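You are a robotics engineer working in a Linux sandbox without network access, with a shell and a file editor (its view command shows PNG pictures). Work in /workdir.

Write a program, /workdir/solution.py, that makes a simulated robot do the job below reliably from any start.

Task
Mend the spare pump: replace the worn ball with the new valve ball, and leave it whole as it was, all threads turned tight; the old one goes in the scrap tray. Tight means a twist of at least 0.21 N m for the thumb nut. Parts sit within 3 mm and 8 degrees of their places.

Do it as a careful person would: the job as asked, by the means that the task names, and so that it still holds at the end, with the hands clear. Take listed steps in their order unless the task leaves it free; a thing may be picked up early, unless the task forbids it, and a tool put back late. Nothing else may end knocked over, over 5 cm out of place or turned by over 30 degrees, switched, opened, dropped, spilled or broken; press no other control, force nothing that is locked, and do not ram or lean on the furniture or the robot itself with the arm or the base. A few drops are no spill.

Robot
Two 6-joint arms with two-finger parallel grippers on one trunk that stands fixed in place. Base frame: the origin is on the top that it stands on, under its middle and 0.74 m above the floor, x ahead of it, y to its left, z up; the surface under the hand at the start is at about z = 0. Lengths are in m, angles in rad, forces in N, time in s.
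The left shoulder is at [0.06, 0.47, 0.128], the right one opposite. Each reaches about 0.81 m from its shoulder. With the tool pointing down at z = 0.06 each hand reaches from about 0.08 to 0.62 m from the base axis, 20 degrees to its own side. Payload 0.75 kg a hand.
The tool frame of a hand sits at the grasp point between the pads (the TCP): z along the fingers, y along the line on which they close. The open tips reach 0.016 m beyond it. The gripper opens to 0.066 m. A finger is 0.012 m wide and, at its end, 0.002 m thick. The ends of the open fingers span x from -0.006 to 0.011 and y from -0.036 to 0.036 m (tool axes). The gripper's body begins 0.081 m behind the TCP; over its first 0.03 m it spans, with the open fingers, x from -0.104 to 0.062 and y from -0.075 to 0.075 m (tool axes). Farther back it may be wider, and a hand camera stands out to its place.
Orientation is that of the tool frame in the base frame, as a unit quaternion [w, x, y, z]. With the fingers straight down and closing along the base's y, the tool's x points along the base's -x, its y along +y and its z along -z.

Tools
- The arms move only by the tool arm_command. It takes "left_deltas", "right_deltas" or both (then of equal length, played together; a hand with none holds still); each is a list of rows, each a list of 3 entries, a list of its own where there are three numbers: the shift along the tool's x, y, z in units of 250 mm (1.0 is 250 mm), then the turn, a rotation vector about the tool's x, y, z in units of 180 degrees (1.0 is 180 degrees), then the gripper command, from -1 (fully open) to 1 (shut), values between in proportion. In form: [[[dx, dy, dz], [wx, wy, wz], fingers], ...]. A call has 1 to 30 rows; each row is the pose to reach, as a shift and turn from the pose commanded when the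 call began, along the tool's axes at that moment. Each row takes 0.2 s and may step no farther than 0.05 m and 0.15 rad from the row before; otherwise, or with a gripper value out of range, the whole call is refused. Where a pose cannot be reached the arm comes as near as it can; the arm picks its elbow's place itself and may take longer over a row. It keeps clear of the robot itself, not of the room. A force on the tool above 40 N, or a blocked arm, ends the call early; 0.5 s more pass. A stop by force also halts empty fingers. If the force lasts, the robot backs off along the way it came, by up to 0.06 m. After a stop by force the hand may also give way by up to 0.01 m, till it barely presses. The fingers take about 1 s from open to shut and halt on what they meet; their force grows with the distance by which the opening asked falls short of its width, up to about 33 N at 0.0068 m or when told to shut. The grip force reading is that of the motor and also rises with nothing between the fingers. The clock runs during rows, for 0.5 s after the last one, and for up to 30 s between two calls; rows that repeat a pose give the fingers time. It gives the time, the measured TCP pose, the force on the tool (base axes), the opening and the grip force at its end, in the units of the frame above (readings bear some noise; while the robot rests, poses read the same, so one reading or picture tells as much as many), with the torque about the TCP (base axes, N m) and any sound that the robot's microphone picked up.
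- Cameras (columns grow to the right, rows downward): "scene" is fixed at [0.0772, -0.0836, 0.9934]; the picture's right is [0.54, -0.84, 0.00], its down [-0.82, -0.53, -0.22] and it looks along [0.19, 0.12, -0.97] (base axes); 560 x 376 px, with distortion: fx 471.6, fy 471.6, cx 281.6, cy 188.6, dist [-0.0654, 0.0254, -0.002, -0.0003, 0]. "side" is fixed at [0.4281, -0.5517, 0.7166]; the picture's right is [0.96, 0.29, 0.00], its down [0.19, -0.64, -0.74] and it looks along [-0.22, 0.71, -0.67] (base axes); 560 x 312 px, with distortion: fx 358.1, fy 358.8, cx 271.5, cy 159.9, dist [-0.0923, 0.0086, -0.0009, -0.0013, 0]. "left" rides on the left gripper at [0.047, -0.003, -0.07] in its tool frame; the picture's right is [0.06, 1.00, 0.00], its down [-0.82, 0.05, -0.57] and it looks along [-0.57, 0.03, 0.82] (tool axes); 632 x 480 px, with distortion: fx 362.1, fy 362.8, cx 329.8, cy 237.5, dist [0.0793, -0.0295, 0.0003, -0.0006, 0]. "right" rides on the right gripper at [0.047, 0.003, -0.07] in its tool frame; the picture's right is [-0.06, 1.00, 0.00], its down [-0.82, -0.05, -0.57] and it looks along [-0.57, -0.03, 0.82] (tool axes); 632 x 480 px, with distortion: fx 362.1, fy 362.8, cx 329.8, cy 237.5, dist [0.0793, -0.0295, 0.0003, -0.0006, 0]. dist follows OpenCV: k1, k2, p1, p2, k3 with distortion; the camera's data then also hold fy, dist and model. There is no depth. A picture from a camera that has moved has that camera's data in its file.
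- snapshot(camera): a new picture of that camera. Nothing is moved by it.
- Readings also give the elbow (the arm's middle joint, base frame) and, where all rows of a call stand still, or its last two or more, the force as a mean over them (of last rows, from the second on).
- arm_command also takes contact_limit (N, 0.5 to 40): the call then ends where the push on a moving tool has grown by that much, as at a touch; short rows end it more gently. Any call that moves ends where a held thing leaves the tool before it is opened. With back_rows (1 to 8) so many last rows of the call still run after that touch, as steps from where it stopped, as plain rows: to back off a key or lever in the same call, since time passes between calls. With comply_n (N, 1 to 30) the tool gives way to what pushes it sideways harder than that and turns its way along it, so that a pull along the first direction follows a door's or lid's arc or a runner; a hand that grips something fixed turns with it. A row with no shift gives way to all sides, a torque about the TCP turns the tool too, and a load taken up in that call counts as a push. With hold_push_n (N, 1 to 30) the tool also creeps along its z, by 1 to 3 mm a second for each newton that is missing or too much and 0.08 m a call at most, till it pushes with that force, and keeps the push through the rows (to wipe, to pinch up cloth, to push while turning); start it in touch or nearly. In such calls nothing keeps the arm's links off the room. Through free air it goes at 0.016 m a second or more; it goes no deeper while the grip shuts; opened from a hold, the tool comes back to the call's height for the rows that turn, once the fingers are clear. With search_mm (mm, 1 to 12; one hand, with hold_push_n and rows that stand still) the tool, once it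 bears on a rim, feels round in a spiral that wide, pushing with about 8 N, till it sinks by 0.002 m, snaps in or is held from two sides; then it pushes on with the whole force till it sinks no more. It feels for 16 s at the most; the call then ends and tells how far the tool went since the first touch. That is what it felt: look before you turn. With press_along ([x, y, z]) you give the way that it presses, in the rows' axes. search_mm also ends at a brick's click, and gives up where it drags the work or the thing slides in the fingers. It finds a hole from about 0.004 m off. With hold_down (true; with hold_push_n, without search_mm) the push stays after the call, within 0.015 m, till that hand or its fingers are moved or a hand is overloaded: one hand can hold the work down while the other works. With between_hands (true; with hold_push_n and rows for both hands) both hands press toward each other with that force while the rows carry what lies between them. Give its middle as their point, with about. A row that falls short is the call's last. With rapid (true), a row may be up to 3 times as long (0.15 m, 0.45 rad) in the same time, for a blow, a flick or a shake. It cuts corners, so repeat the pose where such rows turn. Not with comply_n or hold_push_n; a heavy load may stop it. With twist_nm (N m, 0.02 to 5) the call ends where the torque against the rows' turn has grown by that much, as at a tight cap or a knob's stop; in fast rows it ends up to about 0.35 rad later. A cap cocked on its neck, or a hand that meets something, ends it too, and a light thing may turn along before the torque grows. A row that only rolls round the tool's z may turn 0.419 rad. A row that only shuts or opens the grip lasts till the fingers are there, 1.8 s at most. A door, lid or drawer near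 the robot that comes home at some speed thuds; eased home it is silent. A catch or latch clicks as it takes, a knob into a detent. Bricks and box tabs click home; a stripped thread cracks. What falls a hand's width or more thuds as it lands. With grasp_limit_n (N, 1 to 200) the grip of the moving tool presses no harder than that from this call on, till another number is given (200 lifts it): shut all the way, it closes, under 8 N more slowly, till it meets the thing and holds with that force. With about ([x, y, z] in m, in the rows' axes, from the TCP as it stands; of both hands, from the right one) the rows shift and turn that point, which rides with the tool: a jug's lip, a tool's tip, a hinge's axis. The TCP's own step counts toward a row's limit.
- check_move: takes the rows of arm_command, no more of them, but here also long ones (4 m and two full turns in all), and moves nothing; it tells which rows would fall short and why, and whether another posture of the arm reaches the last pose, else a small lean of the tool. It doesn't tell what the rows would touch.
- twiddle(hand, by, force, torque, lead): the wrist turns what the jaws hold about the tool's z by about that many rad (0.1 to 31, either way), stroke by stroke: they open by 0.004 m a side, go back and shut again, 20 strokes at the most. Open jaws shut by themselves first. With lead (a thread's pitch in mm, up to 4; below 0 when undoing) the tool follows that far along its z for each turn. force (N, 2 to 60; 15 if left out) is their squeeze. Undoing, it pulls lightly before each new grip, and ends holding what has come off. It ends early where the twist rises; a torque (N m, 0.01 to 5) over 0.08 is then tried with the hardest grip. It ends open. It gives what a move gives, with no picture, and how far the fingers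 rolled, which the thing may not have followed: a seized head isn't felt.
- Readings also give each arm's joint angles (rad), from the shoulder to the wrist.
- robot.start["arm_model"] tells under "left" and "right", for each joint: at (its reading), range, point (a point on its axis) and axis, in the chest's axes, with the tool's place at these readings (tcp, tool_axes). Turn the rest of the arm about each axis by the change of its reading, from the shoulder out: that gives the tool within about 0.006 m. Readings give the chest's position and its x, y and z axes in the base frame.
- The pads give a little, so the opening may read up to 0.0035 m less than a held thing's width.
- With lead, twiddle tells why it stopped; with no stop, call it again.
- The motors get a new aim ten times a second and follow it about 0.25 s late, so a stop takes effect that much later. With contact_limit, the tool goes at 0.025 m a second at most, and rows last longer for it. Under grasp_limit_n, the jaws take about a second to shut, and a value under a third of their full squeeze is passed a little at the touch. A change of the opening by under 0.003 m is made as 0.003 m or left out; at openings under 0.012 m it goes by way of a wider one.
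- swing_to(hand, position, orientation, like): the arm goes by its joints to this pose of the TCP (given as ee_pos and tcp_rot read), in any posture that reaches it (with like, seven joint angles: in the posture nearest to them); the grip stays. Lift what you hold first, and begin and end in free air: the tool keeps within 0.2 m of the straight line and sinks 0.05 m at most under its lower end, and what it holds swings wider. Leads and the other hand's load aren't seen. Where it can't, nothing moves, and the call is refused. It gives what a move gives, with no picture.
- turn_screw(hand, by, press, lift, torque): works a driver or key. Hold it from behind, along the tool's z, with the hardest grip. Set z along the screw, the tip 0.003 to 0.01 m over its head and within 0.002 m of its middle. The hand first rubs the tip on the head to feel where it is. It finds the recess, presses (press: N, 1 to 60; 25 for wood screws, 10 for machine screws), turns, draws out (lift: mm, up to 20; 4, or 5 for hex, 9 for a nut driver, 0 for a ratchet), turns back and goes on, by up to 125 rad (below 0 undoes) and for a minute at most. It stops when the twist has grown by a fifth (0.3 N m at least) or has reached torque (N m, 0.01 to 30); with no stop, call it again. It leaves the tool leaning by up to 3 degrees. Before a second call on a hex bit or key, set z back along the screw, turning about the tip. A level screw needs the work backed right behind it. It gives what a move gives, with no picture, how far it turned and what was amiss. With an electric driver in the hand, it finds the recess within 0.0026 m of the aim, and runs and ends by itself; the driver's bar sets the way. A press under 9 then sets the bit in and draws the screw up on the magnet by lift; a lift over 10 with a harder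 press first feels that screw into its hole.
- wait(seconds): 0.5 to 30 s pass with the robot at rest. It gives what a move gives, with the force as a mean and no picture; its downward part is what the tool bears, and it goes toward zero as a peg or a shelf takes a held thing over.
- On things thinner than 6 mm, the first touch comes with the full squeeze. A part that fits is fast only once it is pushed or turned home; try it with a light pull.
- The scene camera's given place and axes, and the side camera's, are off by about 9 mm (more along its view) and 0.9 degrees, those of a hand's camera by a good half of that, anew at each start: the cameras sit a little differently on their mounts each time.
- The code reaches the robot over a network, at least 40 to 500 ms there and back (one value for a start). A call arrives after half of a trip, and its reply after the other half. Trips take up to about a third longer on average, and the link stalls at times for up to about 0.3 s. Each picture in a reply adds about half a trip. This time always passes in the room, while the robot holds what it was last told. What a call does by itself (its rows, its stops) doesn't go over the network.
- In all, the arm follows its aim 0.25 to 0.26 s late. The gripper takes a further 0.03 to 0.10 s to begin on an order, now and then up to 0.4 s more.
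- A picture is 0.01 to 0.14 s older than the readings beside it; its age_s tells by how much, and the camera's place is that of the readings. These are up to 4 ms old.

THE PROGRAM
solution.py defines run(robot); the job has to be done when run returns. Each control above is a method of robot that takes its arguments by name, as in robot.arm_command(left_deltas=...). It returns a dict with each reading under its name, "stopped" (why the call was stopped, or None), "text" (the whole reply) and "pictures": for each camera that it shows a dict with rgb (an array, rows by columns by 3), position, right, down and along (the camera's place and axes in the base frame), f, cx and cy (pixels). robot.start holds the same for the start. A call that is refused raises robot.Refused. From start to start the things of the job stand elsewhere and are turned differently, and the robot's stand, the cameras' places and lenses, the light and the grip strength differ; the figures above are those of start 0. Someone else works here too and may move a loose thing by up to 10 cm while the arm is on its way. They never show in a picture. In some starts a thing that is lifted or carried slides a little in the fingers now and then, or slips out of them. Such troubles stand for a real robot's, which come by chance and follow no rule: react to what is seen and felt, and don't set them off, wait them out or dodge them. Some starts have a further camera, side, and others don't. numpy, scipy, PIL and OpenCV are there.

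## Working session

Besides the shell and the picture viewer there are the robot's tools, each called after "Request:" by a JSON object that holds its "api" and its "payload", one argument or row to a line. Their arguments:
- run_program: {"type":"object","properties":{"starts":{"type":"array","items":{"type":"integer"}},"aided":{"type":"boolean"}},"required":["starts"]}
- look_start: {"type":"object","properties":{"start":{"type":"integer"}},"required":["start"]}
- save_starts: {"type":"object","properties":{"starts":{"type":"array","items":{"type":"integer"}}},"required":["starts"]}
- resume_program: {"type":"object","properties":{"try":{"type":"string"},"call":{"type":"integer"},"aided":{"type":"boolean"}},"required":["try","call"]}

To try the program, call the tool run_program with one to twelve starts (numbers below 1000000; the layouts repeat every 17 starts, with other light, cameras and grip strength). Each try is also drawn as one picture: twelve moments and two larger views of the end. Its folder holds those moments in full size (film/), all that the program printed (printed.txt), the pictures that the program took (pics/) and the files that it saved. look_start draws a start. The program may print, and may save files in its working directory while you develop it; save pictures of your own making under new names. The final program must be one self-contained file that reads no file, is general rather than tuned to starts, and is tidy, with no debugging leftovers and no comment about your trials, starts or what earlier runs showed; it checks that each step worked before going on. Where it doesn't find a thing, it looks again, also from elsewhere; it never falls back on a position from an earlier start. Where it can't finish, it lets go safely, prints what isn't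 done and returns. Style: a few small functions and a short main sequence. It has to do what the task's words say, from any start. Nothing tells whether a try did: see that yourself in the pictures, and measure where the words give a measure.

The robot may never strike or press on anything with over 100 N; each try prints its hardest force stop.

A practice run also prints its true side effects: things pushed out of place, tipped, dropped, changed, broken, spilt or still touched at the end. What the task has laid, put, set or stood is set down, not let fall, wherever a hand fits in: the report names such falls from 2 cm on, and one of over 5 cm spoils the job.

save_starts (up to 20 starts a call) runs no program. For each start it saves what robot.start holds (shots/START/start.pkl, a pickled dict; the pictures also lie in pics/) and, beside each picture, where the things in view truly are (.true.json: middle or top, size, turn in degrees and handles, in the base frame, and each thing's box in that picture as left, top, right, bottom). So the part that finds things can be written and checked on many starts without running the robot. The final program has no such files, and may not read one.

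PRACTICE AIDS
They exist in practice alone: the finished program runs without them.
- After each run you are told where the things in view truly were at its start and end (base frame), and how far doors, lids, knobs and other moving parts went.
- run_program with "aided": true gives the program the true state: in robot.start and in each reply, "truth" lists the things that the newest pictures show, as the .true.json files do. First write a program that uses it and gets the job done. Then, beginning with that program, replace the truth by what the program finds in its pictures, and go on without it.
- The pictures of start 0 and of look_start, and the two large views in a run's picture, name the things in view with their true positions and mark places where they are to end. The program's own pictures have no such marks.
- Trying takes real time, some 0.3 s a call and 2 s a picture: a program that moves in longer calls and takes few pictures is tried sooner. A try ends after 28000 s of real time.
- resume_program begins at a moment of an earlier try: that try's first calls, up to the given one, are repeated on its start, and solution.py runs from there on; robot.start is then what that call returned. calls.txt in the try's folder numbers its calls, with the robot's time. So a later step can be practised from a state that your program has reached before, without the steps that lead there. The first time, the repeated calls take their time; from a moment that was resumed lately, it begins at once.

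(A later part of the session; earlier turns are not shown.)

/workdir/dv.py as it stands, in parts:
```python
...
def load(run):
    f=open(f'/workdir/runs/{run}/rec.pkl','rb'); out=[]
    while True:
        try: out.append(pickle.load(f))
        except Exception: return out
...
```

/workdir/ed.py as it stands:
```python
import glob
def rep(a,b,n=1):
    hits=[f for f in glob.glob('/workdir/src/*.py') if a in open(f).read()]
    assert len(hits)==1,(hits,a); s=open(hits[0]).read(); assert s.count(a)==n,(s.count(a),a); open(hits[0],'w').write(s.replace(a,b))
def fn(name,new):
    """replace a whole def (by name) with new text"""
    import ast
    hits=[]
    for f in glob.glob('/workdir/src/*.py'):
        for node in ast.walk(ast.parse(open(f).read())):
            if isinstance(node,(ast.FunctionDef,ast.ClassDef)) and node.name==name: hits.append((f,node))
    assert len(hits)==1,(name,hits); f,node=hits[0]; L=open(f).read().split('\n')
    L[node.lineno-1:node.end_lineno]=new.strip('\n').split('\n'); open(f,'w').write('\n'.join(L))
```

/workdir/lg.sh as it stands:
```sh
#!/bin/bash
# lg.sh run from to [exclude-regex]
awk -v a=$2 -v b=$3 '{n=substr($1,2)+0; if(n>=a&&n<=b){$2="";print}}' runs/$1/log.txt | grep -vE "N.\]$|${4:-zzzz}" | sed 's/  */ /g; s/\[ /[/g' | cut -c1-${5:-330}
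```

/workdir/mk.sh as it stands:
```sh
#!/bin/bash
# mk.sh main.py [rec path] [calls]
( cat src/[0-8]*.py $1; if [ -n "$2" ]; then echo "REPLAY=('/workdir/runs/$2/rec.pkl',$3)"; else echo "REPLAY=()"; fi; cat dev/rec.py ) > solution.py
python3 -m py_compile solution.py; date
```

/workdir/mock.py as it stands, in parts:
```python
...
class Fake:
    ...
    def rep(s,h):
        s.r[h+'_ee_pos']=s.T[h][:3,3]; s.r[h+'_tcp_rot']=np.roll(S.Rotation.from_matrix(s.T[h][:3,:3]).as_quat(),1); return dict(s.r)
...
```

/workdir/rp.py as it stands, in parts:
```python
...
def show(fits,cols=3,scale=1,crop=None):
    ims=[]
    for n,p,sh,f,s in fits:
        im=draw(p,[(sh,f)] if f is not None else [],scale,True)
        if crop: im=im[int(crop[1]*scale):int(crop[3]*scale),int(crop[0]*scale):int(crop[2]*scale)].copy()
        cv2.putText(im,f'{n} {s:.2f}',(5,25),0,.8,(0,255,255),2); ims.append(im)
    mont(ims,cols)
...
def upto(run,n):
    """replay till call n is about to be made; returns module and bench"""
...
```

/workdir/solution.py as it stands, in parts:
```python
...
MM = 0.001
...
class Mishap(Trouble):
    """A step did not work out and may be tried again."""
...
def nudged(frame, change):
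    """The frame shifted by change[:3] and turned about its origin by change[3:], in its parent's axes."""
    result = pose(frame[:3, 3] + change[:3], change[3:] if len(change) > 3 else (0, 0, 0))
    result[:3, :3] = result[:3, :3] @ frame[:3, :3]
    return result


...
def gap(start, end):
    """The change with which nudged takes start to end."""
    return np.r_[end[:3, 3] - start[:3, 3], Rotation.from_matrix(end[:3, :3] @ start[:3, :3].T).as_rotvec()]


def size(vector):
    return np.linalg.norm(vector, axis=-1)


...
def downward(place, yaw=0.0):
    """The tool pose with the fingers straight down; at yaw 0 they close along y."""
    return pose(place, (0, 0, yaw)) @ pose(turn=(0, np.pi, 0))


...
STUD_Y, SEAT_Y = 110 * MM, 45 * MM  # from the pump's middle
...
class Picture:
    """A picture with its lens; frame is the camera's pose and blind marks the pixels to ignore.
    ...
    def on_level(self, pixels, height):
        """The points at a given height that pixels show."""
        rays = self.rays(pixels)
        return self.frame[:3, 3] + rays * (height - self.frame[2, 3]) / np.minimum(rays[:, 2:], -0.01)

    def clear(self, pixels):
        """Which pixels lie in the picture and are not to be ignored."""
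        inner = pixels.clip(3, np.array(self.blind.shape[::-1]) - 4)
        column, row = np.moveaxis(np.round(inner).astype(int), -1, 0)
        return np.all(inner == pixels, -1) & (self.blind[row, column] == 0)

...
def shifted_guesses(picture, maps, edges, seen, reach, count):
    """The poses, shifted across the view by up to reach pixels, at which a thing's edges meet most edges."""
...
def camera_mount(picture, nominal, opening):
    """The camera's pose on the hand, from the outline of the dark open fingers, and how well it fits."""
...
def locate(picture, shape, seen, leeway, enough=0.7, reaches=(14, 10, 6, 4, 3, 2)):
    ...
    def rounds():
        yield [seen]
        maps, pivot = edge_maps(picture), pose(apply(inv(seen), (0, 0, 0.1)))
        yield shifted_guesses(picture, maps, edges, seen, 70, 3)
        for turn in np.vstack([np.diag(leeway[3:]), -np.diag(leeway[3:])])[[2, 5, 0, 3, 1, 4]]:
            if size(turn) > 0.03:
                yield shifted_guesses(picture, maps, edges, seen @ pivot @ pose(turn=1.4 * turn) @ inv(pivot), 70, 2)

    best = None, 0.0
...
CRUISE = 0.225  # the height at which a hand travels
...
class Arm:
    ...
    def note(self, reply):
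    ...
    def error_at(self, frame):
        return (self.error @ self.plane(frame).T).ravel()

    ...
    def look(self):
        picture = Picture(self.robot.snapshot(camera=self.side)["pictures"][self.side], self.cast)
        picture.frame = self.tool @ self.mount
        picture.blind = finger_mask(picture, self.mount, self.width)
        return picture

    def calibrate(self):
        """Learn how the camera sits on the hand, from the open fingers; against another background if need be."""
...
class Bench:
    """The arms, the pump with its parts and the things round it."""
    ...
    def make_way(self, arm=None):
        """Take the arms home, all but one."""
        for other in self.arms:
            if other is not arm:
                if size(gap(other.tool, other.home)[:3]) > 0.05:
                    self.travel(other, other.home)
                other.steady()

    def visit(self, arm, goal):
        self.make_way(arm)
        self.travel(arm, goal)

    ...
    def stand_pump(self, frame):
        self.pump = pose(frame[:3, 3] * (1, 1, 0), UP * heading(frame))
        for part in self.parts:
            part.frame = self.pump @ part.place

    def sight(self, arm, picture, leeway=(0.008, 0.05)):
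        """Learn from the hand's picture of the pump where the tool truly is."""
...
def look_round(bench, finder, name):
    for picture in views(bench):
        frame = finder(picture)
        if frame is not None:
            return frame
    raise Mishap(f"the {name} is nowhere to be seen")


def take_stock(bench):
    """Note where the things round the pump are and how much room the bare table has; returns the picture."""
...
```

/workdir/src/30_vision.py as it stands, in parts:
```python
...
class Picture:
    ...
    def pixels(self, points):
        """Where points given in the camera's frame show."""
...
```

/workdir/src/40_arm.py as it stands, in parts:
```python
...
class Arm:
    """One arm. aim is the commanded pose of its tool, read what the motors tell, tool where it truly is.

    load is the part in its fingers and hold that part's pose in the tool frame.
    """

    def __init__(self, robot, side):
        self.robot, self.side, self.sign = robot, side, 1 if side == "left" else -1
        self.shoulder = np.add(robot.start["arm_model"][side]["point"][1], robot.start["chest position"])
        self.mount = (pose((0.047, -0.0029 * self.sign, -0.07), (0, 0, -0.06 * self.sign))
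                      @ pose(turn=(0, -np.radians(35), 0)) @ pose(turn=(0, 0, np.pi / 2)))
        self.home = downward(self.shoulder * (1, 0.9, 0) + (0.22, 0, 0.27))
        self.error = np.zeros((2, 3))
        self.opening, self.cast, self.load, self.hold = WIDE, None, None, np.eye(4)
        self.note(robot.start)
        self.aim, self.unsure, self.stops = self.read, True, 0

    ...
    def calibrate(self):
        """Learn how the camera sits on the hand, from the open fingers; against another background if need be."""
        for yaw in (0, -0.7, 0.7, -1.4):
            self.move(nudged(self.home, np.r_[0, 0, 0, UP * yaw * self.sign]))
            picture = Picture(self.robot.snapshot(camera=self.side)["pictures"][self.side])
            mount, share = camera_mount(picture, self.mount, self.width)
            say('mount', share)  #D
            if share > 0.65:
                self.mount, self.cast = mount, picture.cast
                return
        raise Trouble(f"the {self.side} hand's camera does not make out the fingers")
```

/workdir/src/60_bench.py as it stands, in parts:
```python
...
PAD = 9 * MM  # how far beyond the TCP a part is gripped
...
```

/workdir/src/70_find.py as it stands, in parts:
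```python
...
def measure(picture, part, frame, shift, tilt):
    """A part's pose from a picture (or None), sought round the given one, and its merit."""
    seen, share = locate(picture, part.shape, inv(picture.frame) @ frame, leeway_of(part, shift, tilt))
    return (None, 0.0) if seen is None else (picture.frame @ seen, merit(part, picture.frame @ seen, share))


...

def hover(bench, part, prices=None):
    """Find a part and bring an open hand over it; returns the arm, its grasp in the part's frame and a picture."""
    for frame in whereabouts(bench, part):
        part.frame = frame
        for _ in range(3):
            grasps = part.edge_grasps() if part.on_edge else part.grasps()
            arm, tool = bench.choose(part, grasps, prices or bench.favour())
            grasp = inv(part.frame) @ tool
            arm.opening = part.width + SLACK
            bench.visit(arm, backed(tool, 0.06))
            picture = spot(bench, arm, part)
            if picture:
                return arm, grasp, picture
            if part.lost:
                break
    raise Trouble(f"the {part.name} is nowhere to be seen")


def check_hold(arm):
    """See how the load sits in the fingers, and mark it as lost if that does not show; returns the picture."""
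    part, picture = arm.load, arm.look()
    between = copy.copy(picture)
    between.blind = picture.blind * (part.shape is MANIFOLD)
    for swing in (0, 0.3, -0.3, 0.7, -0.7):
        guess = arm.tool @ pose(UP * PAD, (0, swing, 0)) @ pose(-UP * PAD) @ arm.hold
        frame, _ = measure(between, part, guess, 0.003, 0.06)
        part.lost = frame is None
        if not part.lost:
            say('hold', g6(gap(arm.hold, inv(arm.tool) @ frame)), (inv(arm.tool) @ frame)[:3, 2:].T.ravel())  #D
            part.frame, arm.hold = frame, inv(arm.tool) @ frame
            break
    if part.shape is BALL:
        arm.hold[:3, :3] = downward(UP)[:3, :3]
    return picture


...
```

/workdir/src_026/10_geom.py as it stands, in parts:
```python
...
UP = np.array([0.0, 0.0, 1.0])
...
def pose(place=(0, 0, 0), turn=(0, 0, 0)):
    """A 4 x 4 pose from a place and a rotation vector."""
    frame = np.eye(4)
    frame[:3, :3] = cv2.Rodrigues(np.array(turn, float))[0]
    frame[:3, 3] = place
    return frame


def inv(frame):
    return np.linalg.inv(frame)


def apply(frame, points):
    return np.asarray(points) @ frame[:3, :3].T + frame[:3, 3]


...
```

View /workdir/view/a.jpg

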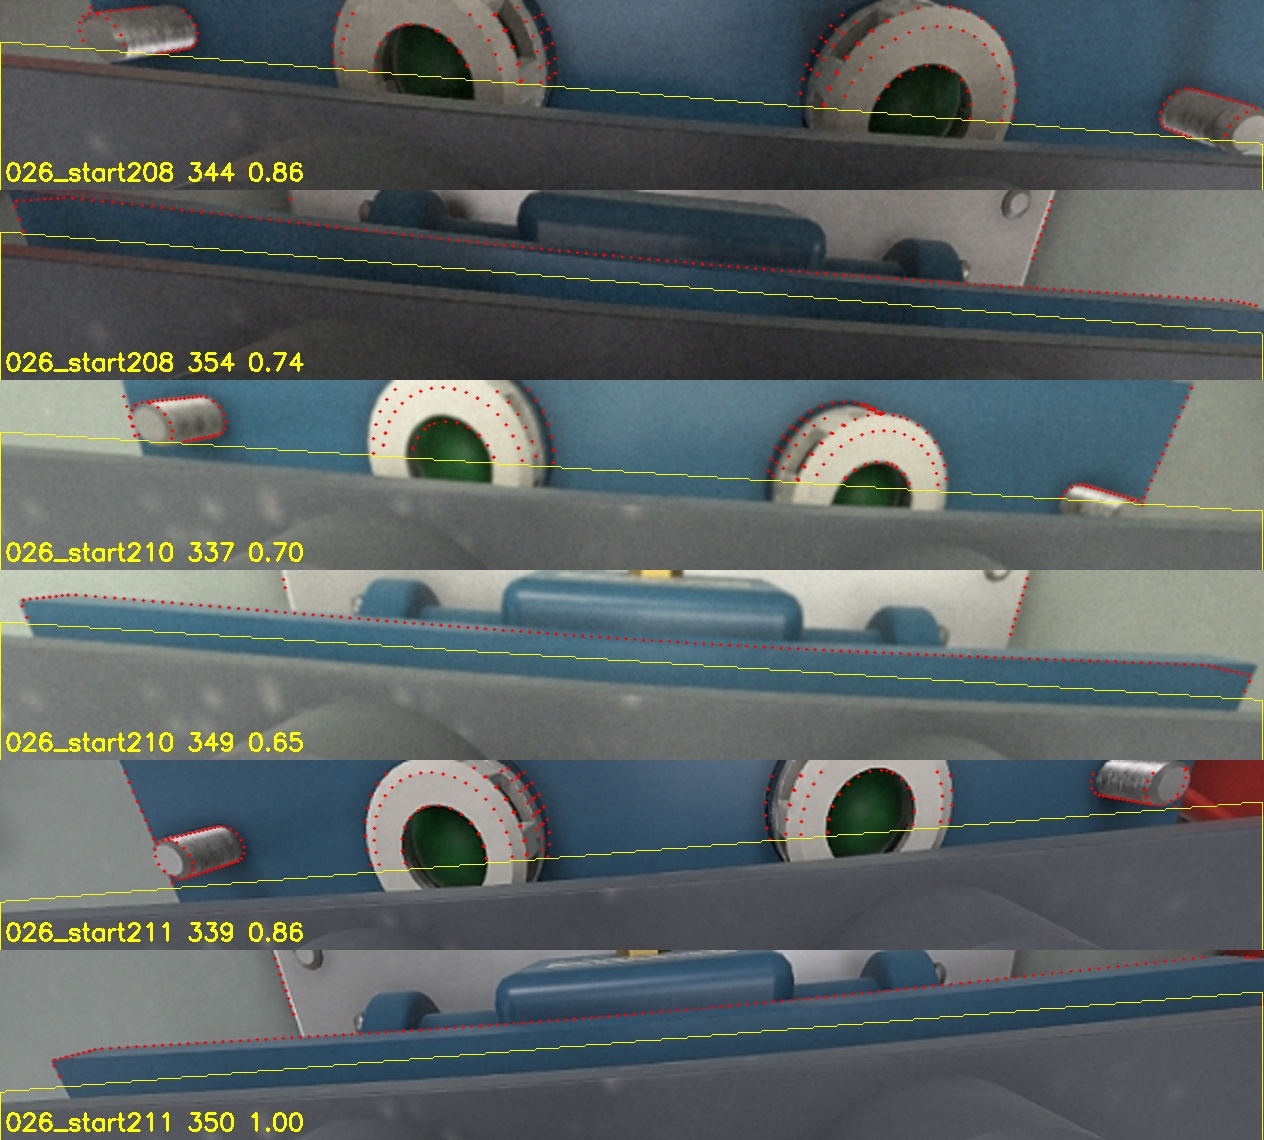

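```bash
cd /workdir && cat > t44.py <<'E'
import glob,re,numpy as np
rows=[]
for f in sorted(glob.glob('runs/01[3-9]*/log.txt')+glob.glob('runs/02*/log.txt')):
    L=open(f).read().split('\n'); errs=[];fit=0;cur=None
    for l in L:
        w=l.split()
        if len(w)<4: continue
        if w[2]=='plan':
            errs=[]; cur=None; roll=l.split()[-1].strip('[]')
        elif w[2]=='fit': fit=float(w[4])
        elif w[2]=='err': errs.append((np.array(w[4].split(','),float),np.array(w[5].split(','),float),fit,w[3]))
        elif w[2]=='held' and w[3]=='manifold' and len(errs)==3:
            d=errs[2][0]-errs[0][0]; a=errs[2][1]-errs[0][1]; d=d+np.cross(np.radians(a),(0,0,-110))
            cur=[errs[2][2],errs[0][2],f[5:17],errs[0][3][0],roll,d.round(1),round(a[2],1),0]; rows.append(cur)
        elif w[2]=='stuck' and w[3]=='manifold' and cur: cur[-1]+=1
rows.sort(key=lambda r:r[0])
for r in rows: print(*r)
E
python3 t44.py
```

```text
0.62 0.83 017_start138 r 117. [ 0.  -1.   0.8] -0.6 2
0.65 0.7 026_start210 l 68. [-0.8  0.5  0.8] -0.6 3
0.66 0.86 017_start141 l 73. [-0.9 -0.6 -0.2] 0.3 0
0.68 0.77 018_start152 r -74. [1.1 1.2 3.2] -0.5 2
0.68 0.86 026_start202 r -81. [-0.   0.5  1.1] -0.8 2
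0.69 0.86 016_start131 r -73. [-0.6  0.   0.9] -1.1 0
0.7 0.85 016_start117 r -82. [0.4 0.9 0.6] -1.3 0
0.72 0.89 017_start135 r -75. [-0.1  1.2  0.6] -0.8 0
0.74 0.86 026_start208 l -111. [0.  0.8 1.1] -0.3 4
0.74 0.91 027_start110 r -70. [ 0.   0.2 -0.2] -0.6 0
0.75 0.89 016_start110 r -70. [-1.6  0.7  0. ] -0.5 2
0.75 0.84 026_start201 r -73. [0.2 0.4 0.1] -0.7 0
0.8 0.81 018_start151 l 80. [-1.  -0.6  0. ] -0.1 0
0.82 0.91 025_start161 r 110. [ 1.  -0.5 -0.8] 0.1 0
0.84 0.84 026_start200 l -114. [ 0.9  0.6 -0.7] 0.1 2
0.85 0.88 027_start110 r -70. [ 0.1  0.9 -0.3] -0.3 0
0.9 0.81 018_start146 r 117. [-0.2 -0.8  0.7] -0.1 0
0.91 0.86 017_start136 l 64. [ 0.5 -0.1  1.6] 0.1 2
0.92 0.81 016_start128 l 74. [-0.1 -0.2  0.3] -0.6 0
0.93 0.85 014_start114 r -73. [0.3 0.4 0.3] -0.7 2
0.94 0.97 016_start111 l 73. [ 0.3 -0.4 -0.2] -0.5 2
0.94 0.83 027_start105 r -62. [0.1 0.8 2.2] 0.1 0
0.95 0.92 014_start116 r -74. [-1.2  1.7 -0.8] -0.3 4
0.95 0.77 015_start130 r 119. [ 0.5 -1.3  0.9] 0.0 0
0.95 0.83 027_start105 r -62. [0.4 0.8 2.3] 0.0 0
0.96 0.85 013_start113 r -62. [-2.2  1.8 -1.4] 0.0 2
0.96 0.81 014_start115 l 66. [-0.7  0.4 -0.7] -0.3 0
0.96 0.91 014_start126 r -62. [0.4 0.6 1.4] -0.2 0
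0.96 0.88 016_start127 l 71. [-0.9 -1.1 -0.3] 0.5 0
0.96 0.86 017_start133 r -74. [-0.1  0.9  1.6] -0.4 0
0.96 0.83 017_start139 r -62. [-0.8 -0.1  0.9] 0.3 0
0.96 0.69 022_start149 l 67. [-0.2 -0.2 -0.1] -0.3 3
0.96 0.89 025_start166 l 67. [-0.4 -0.5  0.9] -0.2 0
0.96 0.88 026_start203 r 106. [ 0.1 -0.1 -0.8] -0.4 0
0.96 0.87 027_start106 l 68. [-0.5 -1.5  1.1] 0.3 0
0.97 0.92 014_start120 r -63. [-0.4  0.1  0.5] 0.4 0
0.97 0.8 014_start123 l 68. [-0.4 -1.6  0.2] 0.3 0
0.97 0.85 014_start124 l 73. [-0.9 -0.  -0.6] -0.3 0
0.97 0.87 015_start106 l 68. [-0.5 -1.3  0.5] 0.5 0
0.97 0.9 015_start127 l 70. [-0.7 -0.8 -0.4] 0.7 0
0.97 0.81 016_start121 r -63. [ 0.4 -0.6  1.9] 0.6 2
0.97 0.9 016_start129 r 118. [ 0.9 -0.1 -1. ] -0.1 0
0.97 0.77 017_start134 l 81. [-0.1 -0.3  1.4] -0.1 0
0.97 0.77 017_start140 l -111. [ 1.   0.5 -0.3] 0.4 0
0.97 0.88 018_start153 l -115. [0.7 1.3 0.3] -0.1 0
0.97 0.7 018_start154 r -62. [-0.9 -0.5 -0.1] 0.4 0
0.97 0.92 026_start205 r -63. [-0.3  0.4  0. ] 0.4 0
0.97 0.82 026_start206 r 117. [-1.  -1.   0.7] 0.2 0
0.97 0.84 026_start209 l 73. [-0.2 -0.7  1.6] -0.3 0
0.97 0.87 027_start106 l 68. [-0.8 -2.1  0.7] 0.3 0
0.97 0.86 027_start106 l 68. [-1.1 -1.2  0.4] 0.4 0
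0.98 0.92 013_start106 l 69. [-0.3 -1.6  0.6] 0.2 0
0.98 0.9 013_start108 l 69. [0.3 0.1 0.7] -0.5 0
0.98 0.82 014_start116 r -74. [-0.5  0.9  0.1] -0.4 0
0.98 0.88 014_start122 r -61. [-1.1 -0.3  0.7] 0.1 0
0.98 0.89 015_start118 r -74. [-0.3  1.3  0.9] -0.5 0
0.98 0.79 016_start130 r -62. [-0.7  0.2  0.3] -0.1 0
0.98 0.84 017_start137 r 117. [ 0.1 -0.2 -0.5] 0.1 0
0.98 0.9 018_start148 r -74. [-0.7  1.4  0. ] -0.4 0
0.98 0.84 023_start150 r -74. [-0.3  0.2  0.4] -0.2 0
0.99 0.88 013_start105 r -62. [-0.   0.3  1.4] 0.0 0
0.99 0.91 013_start112 r -63. [-0.3  1.   0.9] -0.4 0
0.99 0.91 014_start119 l -116. [ 0.4 -0.1 -0.6] -0.1 0
0.99 0.9 016_start118 r -75. [-0.1  1.   0.6] -0.5 0
0.99 0.87 018_start155 r 119. [-0.  -0.2  0.3] 0.2 0
0.99 0.88 024_start157 l -111. [ 0.4 -0.4  1.1] 0.2 0
0.99 0.89 024_start161 r -70. [-0.1  1.   1.1] 0.1 0
0.99 0.82 026_start207 r -62. [-1.2  0.   0.5] 0.1 0
1.0 0.92 013_start104 r -62. [-0.2  0.4 -0.2] 0.6 0
1.0 0.95 013_start110 r -70. [ 0.1  0.9 -0.2] -0.3 0
1.0 0.93 017_start132 l -113. [1.4 1.5 0.1] 0.0 3
1.0 0.8 017_start142 l -112. [-0.2  1.3  1.3] -0.4 0
1.0 0.88 017_start145 l 73. [-0.7 -0.1 -0.1] -0.7 0
1.0 0.88 018_start143 r -62. [-0.5  1.5  1.3] -0.4 0
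1.0 0.85 018_start144 l -110. [ 0.1 -0.3  1. ] 0.1 0
1.0 0.9 025_start162 l -106. [ 0.3  0.2 -0.1] 0.0 0
1.0 0.87 026_start204 l 64. [-0.1  0.1  0.9] -0.1 0
1.0 0.83 026_start208 l -111. [-0.7 -0.2  1.2] 0.4 0
1.0 0.86 026_start211 r -63. [-0.9  0.5 -1.2] -0.4 2
1.0 1.0 027_start111 l 74. [ 0.7 -0.3 -0.3] -0.3 0
1.0 1.0 027_start111 l 74. [ 0.5  0.  -0.3] -0.3 0
1.0 0.93 027_start111 l 74. [ 0.6 -0.5 -0.3] -0.3 0
```

```bash
cd /workdir && python3 - <<'E'
from ed import *
rep('''    load is the part in its fingers and hold that part's pose in the tool frame.
''','''    load is the part in its fingers and hold that part's pose in the tool frame. peep is the lean of the grip
    with which its camera still sees past the edge of a held manifold.
''')
rep('''        self.error = np.zeros((2, 3))
''','''        self.error, self.peep = np.zeros((2, 3)), 0.0
''')
rep('''                self.mount, self.cast = mount, picture.cast
''','''                edge_row = picture.pixels(apply(inv(mount), (0.027, 0, 0.066)))[1]
                self.mount, self.cast, self.peep = mount, picture.cast, max(0, 32 - edge_row) / 220
''')
rep('''def hover(bench, part, prices=None):''','''def swung(tool, lean):
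    """A tool pose turned about the line between its pads."""
    return tool @ pose(UP * PAD, (0, lean, 0)) @ pose(-UP * PAD)


def hover(bench, part, prices=None):''')
rep('''            grasp = inv(part.frame) @ tool
''','''            if part is bench.manifold and not (part.fitted or part.on_edge):
                tool = swung(tool, arm.peep)
            grasp = inv(part.frame) @ tool
''')
rep('''        guess = arm.tool @ pose(UP * PAD, (0, swing, 0)) @ pose(-UP * PAD) @ arm.hold
        frame, _ = measure(between, part, guess, 0.003, 0.06)
''','''        frame, _ = measure(between, part, swung(arm.tool, swing) @ arm.hold, 0.003, 0.06)
''')
E
./mk.sh dev/m1.py; OMP_NUM_THREADS=1 timeout 500 python3 mock.py 027_start111
```

```text
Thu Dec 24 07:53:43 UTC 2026
027_start111 The pump is mended.
wall 32 cpu 32 07:54:16
```

Request:
{"api": "run_program", "payload": {
  "starts": [111,3,5,17,13,26]
}}

```text
start 111: the program ran to its end; ended at 406 s after 188 calls; force stops 0; side effects: none; picture: runs/028_start111/film.png
truly, at the start (base frame, m): valve ball middle [0.326, -0.143, 0.011], turned -38.0 degrees; manifold middle [0.185, 0.06, 0.122], turned -90.0 degrees; thumb nut middle [0.185, 0.17, 0.11], turned -90.0 degrees; thumb nut middle [0.185, -0.05, 0.11], turned -90.0 degrees; pump scrap top [0.325, 0.073, 0.004], turned -65.0 degrees; scrap tray middle [0.325, 0.073, 0.015], turned -65.0 degrees; ball rest middle [0.265, -0.19, 0.006], turned -90.0 degrees; leaflet middle [0.515, 0.089, 0.133], turned -89.0 degrees
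truly, at the end (base frame, m): valve ball middle [0.326, -0.143, 0.011], turned -38.0 degrees; manifold middle [0.185, 0.06, 0.122], turned -90.0 degrees; thumb nut middle [0.245, 0.279, 0.012], turned -47.0 degrees; thumb nut middle [0.091, -0.393, 0.012], turned -77.0 degrees; pump scrap top [0.325, 0.073, 0.004], turned -65.0 degrees; ball rest middle [0.265, -0.19, 0.006], turned -90.0 degrees; sealed spares carton middle [0.545, 0.425, 0.015], turned -84.0 degrees; sealed spares carton middle [0.545, -0.305, 0.015], turned -94.0 degrees; painted swatch middle [0.565, -0.46, 0.009], turned -120.0 degrees; sealed lacquer tin middle [0.555, 0.59, 0.039], turned -45.0 degrees; sealed lacquer tin middle [0.555, -0.69, 0.039], turned -113.0 degrees; scrap tray middle [0.325, 0.073, 0.015], turned -65.0 degrees; leaflet middle [0.515, 0.089, 0.133], turned -89.0 degrees
Mishap: the right nut slipped out of the fingers.
Mishap: no hand reaches the place for the right nut.
Mishap: no hand reaches the place for the right nut.
Mishap: there is no room for a hand round the right nut.
Mishap: no hand reaches the place for the right nut.
Mishap: no hand reaches the place for the right nut.
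Mishap: there is no room for a hand round the right nut.
Mishap: no hand reaches the place for the right nut.
Stopped: a step failed again and again. Not done: take off the right nut; take off the manifold; single out the worn ball; take off the cage; scrap the worn ball; put on the new ball; cage in the new ball; put on the other cage; put on the manifold; screw on the left nut; screw on the right nut; screw on the left nut.
wall 482 cpu 49 08:02:46

start 3: the program ran to its end; ended at 1017 s after 634 calls; force stops 0; side effects: none; picture: runs/028_start3/film.png
truly, at the start (base frame, m): valve ball middle [0.195, -0.158, 0.011], turned -2.0 degrees; manifold middle [0.285, -0.04, 0.122], turned -90.0 degrees; thumb nut middle [0.285, 0.07, 0.11], turned -90.0 degrees; thumb nut middle [0.285, -0.15, 0.11], turned -90.0 degrees; pump scrap top [0.32, 0.238, 0.004], turned -71.0 degrees; scrap tray middle [0.32, 0.238, 0.015], turned -71.0 degrees; ball rest middle [0.365, -0.29, 0.006], turned -90.0 degrees; leaflet middle [0.603, -0.008, 0.133], turned -86.0 degrees
truly, at the end (base frame, m): valve ball middle [0.285, -0.085, 0.108], turned 87.0 degrees; manifold middle [0.286, -0.041, 0.122], turned -90.0 degrees; thumb nut middle [0.285, 0.07, 0.11], turned 161.0 degrees; thumb nut middle [0.285, -0.15, 0.11], turned -112.0 degrees; worn ball middle [0.324, 0.233, 0.015], turned 140.0 degrees; pump scrap top [0.321, 0.238, 0.004], turned -71.0 degrees; ball rest middle [0.365, -0.29, 0.006], turned -90.0 degrees; scrap tray middle [0.321, 0.238, 0.015], turned -71.0 degrees; sealed spares carton middle [0.645, -0.405, 0.015], turned -94.0 degrees; sealed lacquer tin middle [0.655, 0.49, 0.039], turned -45.0 degrees
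Mishap: the manifold does not go into its place.
The pump is mended.
wall 1323 cpu 46 08:17:07

start 5: the program ran to its end; ended at 801 s after 586 calls; force stops 0; side effects: none; picture: runs/028_start5/film.png
truly, at the start (base frame, m): valve ball middle [0.137, -0.198, 0.011], turned -30.0 degrees; manifold middle [0.185, 0.06, 0.122], turned -90.0 degrees; thumb nut middle [0.185, 0.17, 0.11], turned -90.0 degrees; thumb nut middle [0.185, -0.05, 0.11], turned -90.0 degrees; pump scrap top [0.313, 0.113, 0.004], turned 19.0 degrees; scrap tray middle [0.313, 0.113, 0.015], turned 19.0 degrees; ball rest middle [0.265, -0.19, 0.006], turned -90.0 degrees; leaflet middle [0.517, 0.079, 0.133], turned -94.0 degrees; sealed spares carton middle [0.545, -0.305, 0.015], turned -94.0 degrees
truly, at the end (base frame, m): valve ball middle [0.185, 0.015, 0.108], turned -43.0 degrees; manifold middle [0.186, 0.06, 0.122], turned -90.0 degrees; thumb nut middle [0.185, 0.17, 0.11], turned -70.0 degrees; thumb nut middle [0.185, -0.05, 0.11], turned -111.0 degrees; worn ball middle [0.317, 0.111, 0.015], turned -100.0 degrees; pump scrap top [0.315, 0.111, 0.004], turned 19.0 degrees; ball rest middle [0.265, -0.19, 0.006], turned -90.0 degrees; sealed spares carton middle [0.545, 0.425, 0.015], turned -84.0 degrees; sealed spares carton middle [0.545, -0.305, 0.015], turned -94.0 degrees; painted swatch middle [0.565, -0.46, 0.009], turned -120.0 degrees; sealed lacquer tin middle [0.555, 0.59, 0.039], turned -45.0 degrees; scrap tray middle [0.315, 0.111, 0.015], turned 19.0 degrees; sealed lacquer tin middle [0.555, -0.69, 0.039], turned -113.0 degrees
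The pump is mended.
wall 1093 cpu 47 08:12:57

start 17: the program ran to its end; ended at 108 s after 52 calls; force stops 0; side effects: none; picture: runs/028_start17/film.png
truly, at the start (base frame, m): valve ball middle [0.373, 0.061, 0.011], turned 163.0 degrees; manifold middle [0.285, 0.01, 0.122], turned -90.0 degrees; thumb nut middle [0.285, 0.12, 0.11], turned -90.0 degrees; thumb nut middle [0.285, -0.1, 0.11], turned -90.0 degrees; pump scrap top [0.26, 0.187, 0.004], turned -161.0 degrees; scrap tray middle [0.26, 0.187, 0.015], turned -161.0 degrees; ball rest middle [0.365, -0.24, 0.006], turned -90.0 degrees; leaflet middle [0.586, 0.027, 0.133], turned -83.0 degrees
truly, at the end (base frame, m): valve ball middle [0.373, 0.061, 0.011], turned 163.0 degrees; manifold middle [0.285, 0.01, 0.122], turned -90.0 degrees; thumb nut middle [0.285, 0.12, 0.11], turned -90.0 degrees; thumb nut middle [0.285, -0.1, 0.11], turned -90.0 degrees; pump scrap top [0.26, 0.187, 0.004], turned -161.0 degrees; ball rest middle [0.365, -0.24, 0.006], turned -90.0 degrees; scrap tray middle [0.26, 0.187, 0.015], turned -161.0 degrees; sealed spares carton middle [0.645, 0.375, 0.015], turned -84.0 degrees; sealed spares carton middle [0.645, -0.355, 0.015], turned -94.0 degrees
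Mishap: the left hand's camera does not make out the pump.
Mishap: the right hand's camera does not make out the pump.
Mishap: the left hand's camera does not make out the pump.
Mishap: the right hand's camera does not make out the pump.
Mishap: the left hand's camera does not make out the pump.
Mishap: the right hand's camera does not make out the pump.
Mishap: the left hand's camera does not make out the pump.
Mishap: the right hand's camera does not make out the pump.
Stopped: a step failed again and again. Not done: find the new ball; take off the left nut; take off the right nut; take off the manifold; single out the worn ball; take off the cage; scrap the worn ball; put on the new ball; cage in the new ball; put on the other cage; put on the manifold; screw on the left nut; screw on the right nut; screw on the left nut.
wall 152 cpu 43 07:57:17

start 13: the program ran to its end; ended at 733 s after 578 calls; force stops 0; side effects: none; picture: runs/028_start13/film.png
truly, at the start (base frame, m): valve ball middle [0.09, -0.025, 0.011], turned 23.0 degrees; manifold middle [0.235, 0.06, 0.122], turned -90.0 degrees; thumb nut middle [0.235, 0.17, 0.11], turned -90.0 degrees; thumb nut middle [0.235, -0.05, 0.11], turned -90.0 degrees; pump scrap top [0.304, 0.279, 0.004], turned 7.0 degrees; scrap tray middle [0.304, 0.279, 0.015], turned 7.0 degrees; leaflet middle [0.503, 0.088, 0.133], turned -85.0 degrees; ball rest middle [0.315, -0.19, 0.006], turned -90.0 degrees; painted swatch middle [0.615, -0.46, 0.009], turned -120.0 degrees
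truly, at the end (base frame, m): valve ball middle [0.235, 0.015, 0.108], turned 159.0 degrees; manifold middle [0.235, 0.06, 0.122], turned -90.0 degrees; thumb nut middle [0.235, 0.17, 0.11], turned -140.0 degrees; thumb nut middle [0.235, -0.05, 0.11], turned -106.0 degrees; worn ball middle [0.304, 0.285, 0.015], turned 68.0 degrees; pump scrap top [0.304, 0.279, 0.004], turned 7.0 degrees; scrap tray middle [0.304, 0.279, 0.015], turned 7.0 degrees; ball rest middle [0.315, -0.19, 0.006], turned -90.0 degrees; sealed spares carton middle [0.595, 0.425, 0.015], turned -84.0 degrees; sealed spares carton middle [0.595, -0.305, 0.015], turned -94.0 degrees; painted swatch middle [0.615, -0.46, 0.009], turned -120.0 degrees; sealed lacquer tin middle [0.605, 0.59, 0.039], turned -45.0 degrees; leaflet middle [0.503, 0.088, 0.133], turned -85.0 degrees
The pump is mended.
wall 1038 cpu 46 08:12:02

start 26: the program ran to its end; ended at 925 s after 587 calls; force stops 0; side effects: none; picture: runs/028_start26/film.png
truly, at the start (base frame, m): valve ball middle [0.326, -0.143, 0.011], turned -38.0 degrees; manifold middle [0.185, 0.06, 0.122], turned -90.0 degrees; thumb nut middle [0.185, 0.17, 0.11], turned -90.0 degrees; thumb nut middle [0.185, -0.05, 0.11], turned -90.0 degrees; pump scrap top [0.325, 0.073, 0.004], turned -65.0 degrees; ball rest middle [0.265, -0.19, 0.006], turned -90.0 degrees; leaflet middle [0.515, 0.089, 0.133], turned -89.0 degrees; scrap tray middle [0.325, 0.073, 0.015], turned -65.0 degrees; sealed spares carton middle [0.545, 0.425, 0.015], turned -84.0 degrees; sealed spares carton middle [0.545, -0.305, 0.015], turned -94.0 degrees
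truly, at the end (base frame, m): manifold middle [0.185, 0.06, 0.122], turned -90.0 degrees; thumb nut middle [0.185, 0.17, 0.11], turned 174.0 degrees; thumb nut middle [0.185, -0.05, 0.11], turned -107.0 degrees; worn ball middle [0.321, 0.071, 0.015], turned -7.0 degrees; pump scrap top [0.325, 0.073, 0.004], turned -65.0 degrees; ball rest middle [0.265, -0.19, 0.006], turned -90.0 degrees; sealed spares carton middle [0.545, 0.425, 0.015], turned -84.0 degrees; sealed spares carton middle [0.545, -0.305, 0.015], turned -94.0 degrees; painted swatch middle [0.565, -0.46, 0.009], turned -120.0 degrees; sealed lacquer tin middle [0.555, 0.59, 0.039], turned -45.0 degrees; scrap tray middle [0.325, 0.073, 0.015], turned -65.0 degrees; sealed lacquer tin middle [0.555, -0.69, 0.039], turned -113.0 degrees
The pump is mended.
wall 1179 cpu 50 08:14:43
```

```bash
cd /workdir && ./lg.sh 028_start17 0 17 zzz 100 | awk '{printf "%s; ",$0}'; echo; sed -n 1,16p runs/028_start17/calls.txt | awk '{printf "%s %s; ",$1,$4}'; cat > t45.py <<'E'
import sys,pickle,numpy as np,rp
from rp import *
run,b=sys.argv[1],int(sys.argv[2])
prep=rp.prepare; fits=[]
def p2(r):
    S=prep(r); S.DEBUG=lambda p,sh,f,s,i: fits.append((S.REC.n,p,sh,f,s)); return S
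rp.prepare=p2
S,B=upto(run,b+1); print(B.pump.round(3))
show(list({f[0]:f for f in fits}.values())[:4],2)
E
OMP_NUM_THREADS=1 python3 t45.py 028_start17 16
```

```text
#5 mount 0.9915254237288136; #6 mount 0.9465648854961832; #7 fit 21 0.8; #9 fit 31 0.17; #9 fit 31 0.45; #9 fit 31 0.49; #9 fit 31 0.49; #9 fit 31 0.49; #9 fit 31 0.49; #9 fit 31 0.49; #9 fit 31 0.49; #9 MISHAP the left hand's camera does not make out the pump; #11 mount 1.0; #12 mount 0.9389312977099237; #13 fit 21 0.8; #15 fit 31 0.14; #15 fit 31 0.34; #15 fit 31 0.34; #15 fit 31 0.39; #15 fit 31 0.39; #15 fit 31 0.39; #15 fit 31 0.48; #15 fit 31 0.48; #15 MISHAP the right hand's camera does not make out the pump; #17 mount 1.0; 
1 arm_command; 2 swing_to; 3 arm_command; 4 swing_to; 5 snapshot; 6 snapshot; 7 snapshot; 8 arm_command; 9 snapshot; 10 arm_command; 11 snapshot; 12 snapshot; 13 snapshot; 14 arm_command; 15 snapshot; 16 arm_command; [[ 1.    -0.007  0.     0.325]
 [ 0.007  1.     0.     0.026]
 [ 0.     0.     1.     0.   ]
 [ 0.     0.     0.     1.   ]]
```

View /workdir/view/a.jpg

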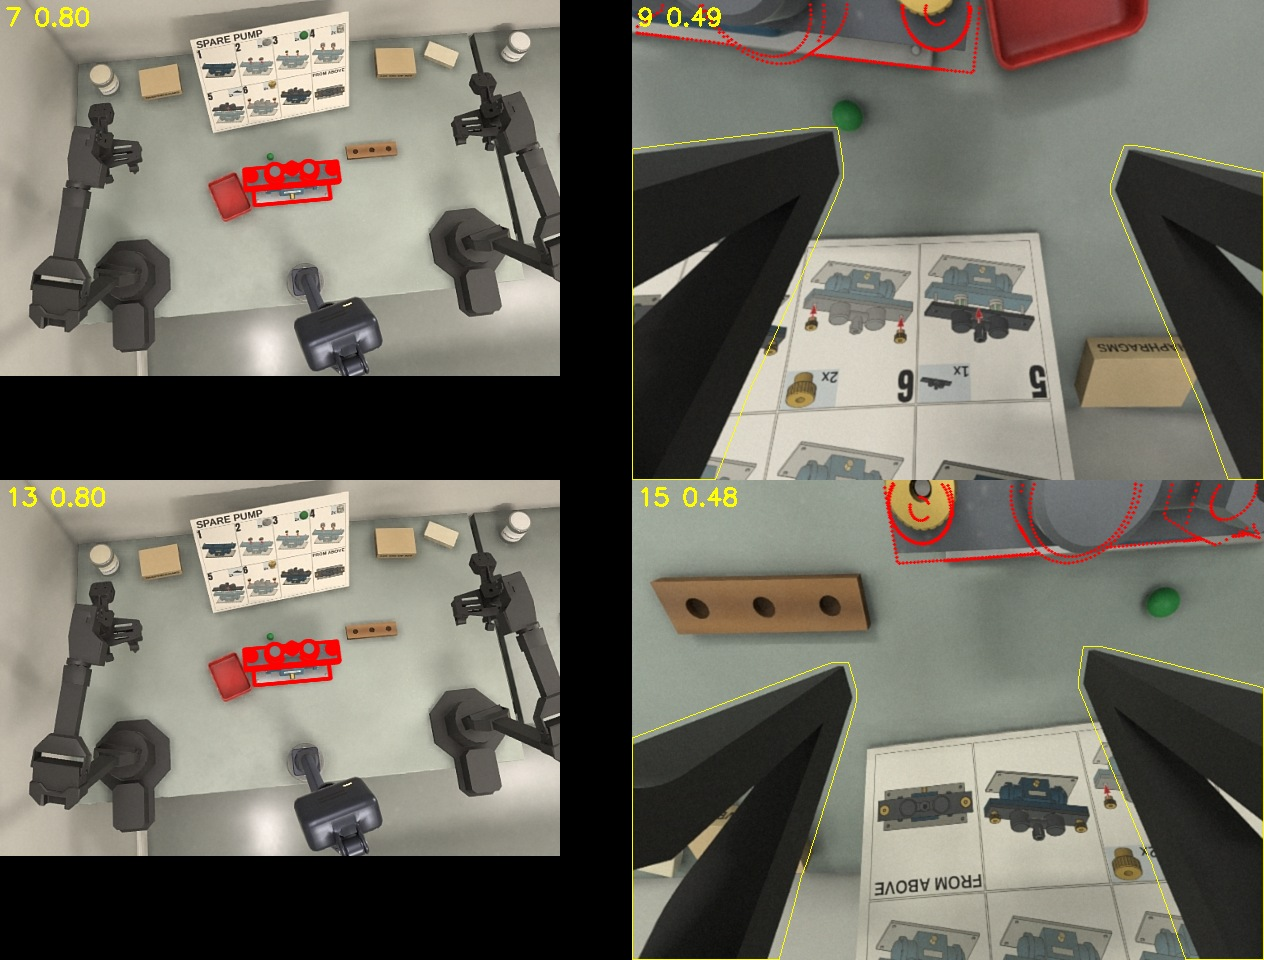

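```bash
cd /workdir && python3 - <<'E'
from ed import *
rep('''        yield shifted_guesses(picture, maps, edges, seen, 70, 3)
        for turn in np.vstack([np.diag(leeway[3:]), -np.diag(leeway[3:])])[[2, 5, 0, 3, 1, 4]]:
            if size(turn) > 0.03:
                yield shifted_guesses(picture, maps, edges, seen @ pivot @ pose(turn=1.4 * turn) @ inv(pivot), 70, 2)
''','''        shifts = (0, 2 * leeway[0], -2 * leeway[0]) if leeway[0] > 0.015 else [0]
        turns = [1.4 * way * turn for turn in np.diag(leeway[3:])[[2, 0, 1]] for way in (1, -1) if size(turn) > 0.03]
        for turn, y, x in itertools.product([np.zeros(3), *turns], shifts, shifts):
            guess = seen @ pivot @ pose((x, y, 0), turn) @ inv(pivot)
            yield shifted_guesses(picture, maps, edges, guess, 70, 2 if turn.any() else 3)
''')
fn('find','''
def pin_pump(bench, arm):
    """Correct the pump's place by a look with a hand's camera; later attempts look from farther back."""
    back = 0.012 * (bench.attempt // 2)
    bench.visit(arm, bench.pump @ downward((-back, arm.sign * (STUD_Y + back), CRUISE)))
    bench.sight(arm, arm.look(), (0.02, 0.06))
    shift = -arm.error_at(arm.read)[:3]
    bench.stand_pump(nudged(bench.pump, shift))
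    arm.error[0, :2] = 0
    return size(shift[:2]) < 8 * MM


def find(bench, ball):
    """Set up the cameras and find the pump, the things round it and the new ball."""
    bench.make_way()
    for arm in bench.arms:
        arm.error[:] = 0
        arm.calibrate()
    seen = look_round(bench, find_pump, "pump")
    bench.stand_pump(seen)
    if not any(pin_pump(bench, bench.arms[bench.attempt % 2]) for _ in range(3)):
        raise Mishap("the looks at the pump do not agree")
    bench.scene_error += gap(bench.pump, seen)[:3]
    take_stock(bench)
    if ball.lost:
        hover(bench, ball)
''')
rep('''    """Correct the pump's place by a look with a hand's camera; later attempts look from farther back."""''','''    """Correct the pump's place by a hand's camera, from farther back at later attempts; True if it hardly moved."""''')
E
./mk.sh dev/m1.py; cat > t46.py <<'E'
import sys,pickle,glob,json,numpy as np,importlib.util
spec=importlib.util.spec_from_file_location('S','solution.py'); S=importlib.util.module_from_spec(spec); spec.loader.exec_module(S)
out=[]
for f in glob.glob('shots/*/start.pkl'):
    s=pickle.load(open(f,'rb')); p=S.Picture(s['pictures']['scene']); T=json.load(open(glob.glob(f[:-9]+'pics/*scene.true.json')[0]))
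    T=T if isinstance(T,list) else [v for v in T.values() if isinstance(v,list)][0]
    e=[p.on_level(np.reshape(t['box'],(2,2)).mean(0),t['centre'][2])[0,:2]-t['centre'][:2] for t in T if t['name'] in('valve ball','thumb nut','scrap tray','ball rest') and 'centre' in t]
    e=np.median(e,0)*1000; out.append((round(np.hypot(*e)),f.split('/')[1],e.round().tolist()))
out.sort(); print([o[0] for o in out]); print(out[-6:])
E
python3 t46.py
```

```text
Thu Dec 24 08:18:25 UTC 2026Traceback (most recent call last):
  File "/workdir/t46.py", line 7, in <module>
    e=[p.on_level(np.reshape(t['box'],(2,2)).mean(0),t['centre'][2])[0,:2]-t['centre'][:2] for t in T if t['name'] in('valve ball','thumb nut','scrap tray','ball rest') and 'centre' in t]
                             ~^^^^^^^
KeyError: 'box'
```

```bash
cd /workdir && head -c 420 shots/17/pics/*scene.true.json | tr -d ' \n'; echo; sed -i "s/t\['box'\]/[v for k,v in t.items() if 'box' in k or 'pix' in k][0]/" t46.py; python3 t46.py
```

```text
{"time_s":0.0,"things":[{"name":"valveball","centre":[0.373,0.061,0.011],"size":[0.022,0.022,0.022],"yaw":163.0,"tilt":0,"foot_top_z":[0.0,0.022],"box":[267,153,274,160]},{"name":"manifold","centre":[0.285,0.01,0.122],"size":[0.256,0.054,0.068],"yaw":-90.0,"tilt":0,"foot_top_z":[0.088,0.156],"box":[243,160,340,189]},{"name":"thumbnut","centre":[0.285,0.12,0.11],"Traceback (most recent call last):
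  File "/workdir/t46.py", line 7, in <module>
    e=[p.on_level(np.reshape([v for k,v in t.items() if 'box' in k or 'pix' in k][0],(2,2)).mean(0),t['centre'][2])[0,:2]-t['centre'][:2] for t in T if t['name'] in('valve ball','thumb nut','scrap tray','ball rest') and 'centre' in t]
                             ~~~~~~~~~~~~~~~~~~~~~~~~~~~~~~~~~~~~~~~~~~~~~~~~~~~~^^^
IndexError: list index out of range
```

```bash
cd /workdir && sed -i "s/and 'centre' in t\]/and 'centre' in t and 'box' in t]/" t46.py; python3 t46.py; cat > t47.py <<'E'
# first sight of the pump with a displaced belief
import sys,pickle,glob,re,time,numpy as np,importlib.util
spec=importlib.util.spec_from_file_location('S','solution.py'); S=importlib.util.module_from_spec(spec); spec.loader.exec_module(S)
F=[]; S.say=lambda *a:None; S.DEBUG=lambda p,sh,f,s,i: F.append(s)
rng=np.random.default_rng(int(sys.argv[1]))
for run in sys.argv[2:]:
    f=open(f'{run}/rec.pkl','rb'); R=[pickle.load(f) for _ in range(17)]
    b=S.Bench(type('R',(),dict(start=R[0]))); got={}; k=0
    T=[t for t in __import__('json').load(open(glob.glob(f"shots/{int(run.split('start')[1])%17}/pics/*scene.true.json")[0]))['things'] if t['name']=='manifold'][0]['centre']; T=np.array(T)*(1,1,0)
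    for name,kw,r in R[1:]:
        if name!='snapshot':
            for a in b.arms: a.note(r)
        elif kw['camera'] in('left','right'):
            a=b.arms[kw['camera']=='right']; d=r['pictures'][a.side]
            if abs(a.read[1,3])>.35:
                p=S.Picture(d); m,s=S.camera_mount(p,a.mount,a.width); a.mount,a.cast=m,p.cast
            elif a.side not in got:
                got[a.side]=1; a.robot=type('R',(),dict(snapshot=staticmethod(lambda camera:r))); res=[]
                for j in range(4):
                    an=rng.uniform(0,6.3); off=np.array([np.cos(an),np.sin(an),0])*.055
                    if run.endswith('t17') and j==0: off=np.array([.04,.016,0])
                    a.error[:]=0; b.stand_pump(S.pose(T+off)); F.clear()
                    try: b.sight(a,a.look(),(.02,.06)); res.append(f"{((b.pump[:3,3]-a.error_at(a.read)[:3]-T)*1000).round()} {F[-1]:.2f}/{len(F)}")
                    except S.Mishap: res.append(f'FAIL {F[-1]:.2f}')
                print(run[9:],a.side,*res,flush=True)
E
(OMP_NUM_THREADS=1 python3 t47.py 1 runs/028* > /tmp/a1 & OMP_NUM_THREADS=1 python3 t47.py 2 runs/026_start20[0-7] > /tmp/a2; wait); cat /tmp/a1 /tmp/a2 | sed 's/  */ /g'
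```

```text
[2, 2, 2, 3, 4, 4, 5, 5, 5, 5, 6, 6, 6, 7, 7, 7, 7, 7, 8, 8, 9, 9, 9, 10, 10, 11, 11, 11, 12, 12, 12, 14, 14, 16, 16, 16, 16, 16, 16, 16, 17, 17, 18, 18, 18, 20, 21, 21, 21, 21, 22, 22, 28, 34, 35, 38, 46]
[(22, '7', [-6.0, -21.0]), (28, '37', [-8.0, 26.0]), (34, '49', [-14.0, -31.0]), (35, '39', [25.0, 24.0]), (38, '34', [-16.0, 35.0]), (46, '17', [43.0, 16.0])]
start111 left [-9. 6. 1.] 0.85/4 [-6. 7. 1.] 0.85/3 [-16. 8. 1.] 0.84/9 [-5. 7. 1.] 0.85/3
start13 left [-2. 0. 1.] 0.81/8 [-68. 24. -2.] 0.84/2 [-1. 1. 1.] 0.81/5 [2. 5. 1.] 0.80/4
start17 left [-2. 4. -1.] 0.92/3 [-1. 7. -9.] 0.77/3 [-5. -0. -1.] 0.92/5 [-3. 2. 0.] 0.89/4
start17 right [ 1. -5. 2.] 0.91/3 [-4. -5. 2.] 0.90/3 [-5. -5. 2.] 0.91/28 [ -2. -10. 2.] 0.90/4
start26 left [-16. 9. 0.] 0.84/27 [-7. 3. 0.] 0.84/22 [-16. 4. 0.] 0.84/27 [-14. 1. 0.] 0.84/26
start3 left [ 2. 2. -3.] 0.86/14 [-45. 56. -4.] 0.76/3 [-58. 5. -0.] 0.87/1 [ 7. 6. -3.] 0.86/3
start5 left [ 2. 10. -1.] 0.82/3 [-5. 4. -1.] 0.82/5 [-67. -16. -3.] 0.86/2 [-3. 3. -1.] 0.82/8
start200 left [-4. 3. 1.] 0.82/8 [-2. 2. 1.] 0.82/8 [-1. 2. 1.] 0.82/5 [-4. 10. 1.] 0.82/3
start201 left [-46. -21. 6.] 0.73/2 [-56. -52. -2.] 0.80/3 [-3. 3. 2.] 0.87/9 [-0. 7. 2.] 0.87/3
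start202 left [ 2. 3. -1.] 0.85/26 [-4. 6. -1.] 0.85/7 [-61. -31. -2.] 0.70/3 [-3. 7. -1.] 0.85/26
start203 left [ 3. 10. 2.] 0.87/22 [-52. -42. 2.] 0.81/3 [3. 9. 2.] 0.87/22 [-56. -37. -5.] 0.83/3
start204 left [ 0. 5. -0.] 0.85/3 [-6. 2. -0.] 0.86/5 [ 1. 2. -0.] 0.85/4 [-7. 3. -0.] 0.85/8
start205 left [-72. 15. -10.] 0.99/3 [-77. -6. -3.] 0.99/3 [-2. 2. 1.] 0.88/3 [-5. -0. 1.] 0.88/24
start206 left [-4. 0. -1.] 0.79/8 [-2. 4. -1.] 0.80/3 [-3. 5. -1.] 0.79/4 [-8. 2. -1.] 0.79/5
start207 left [ 4. 8. -4.] 0.84/2 [ 4. 8. -4.] 0.84/2 [ 3. 5. -4.] 0.84/8 [ 7. 5. -4.] 0.84/5
```

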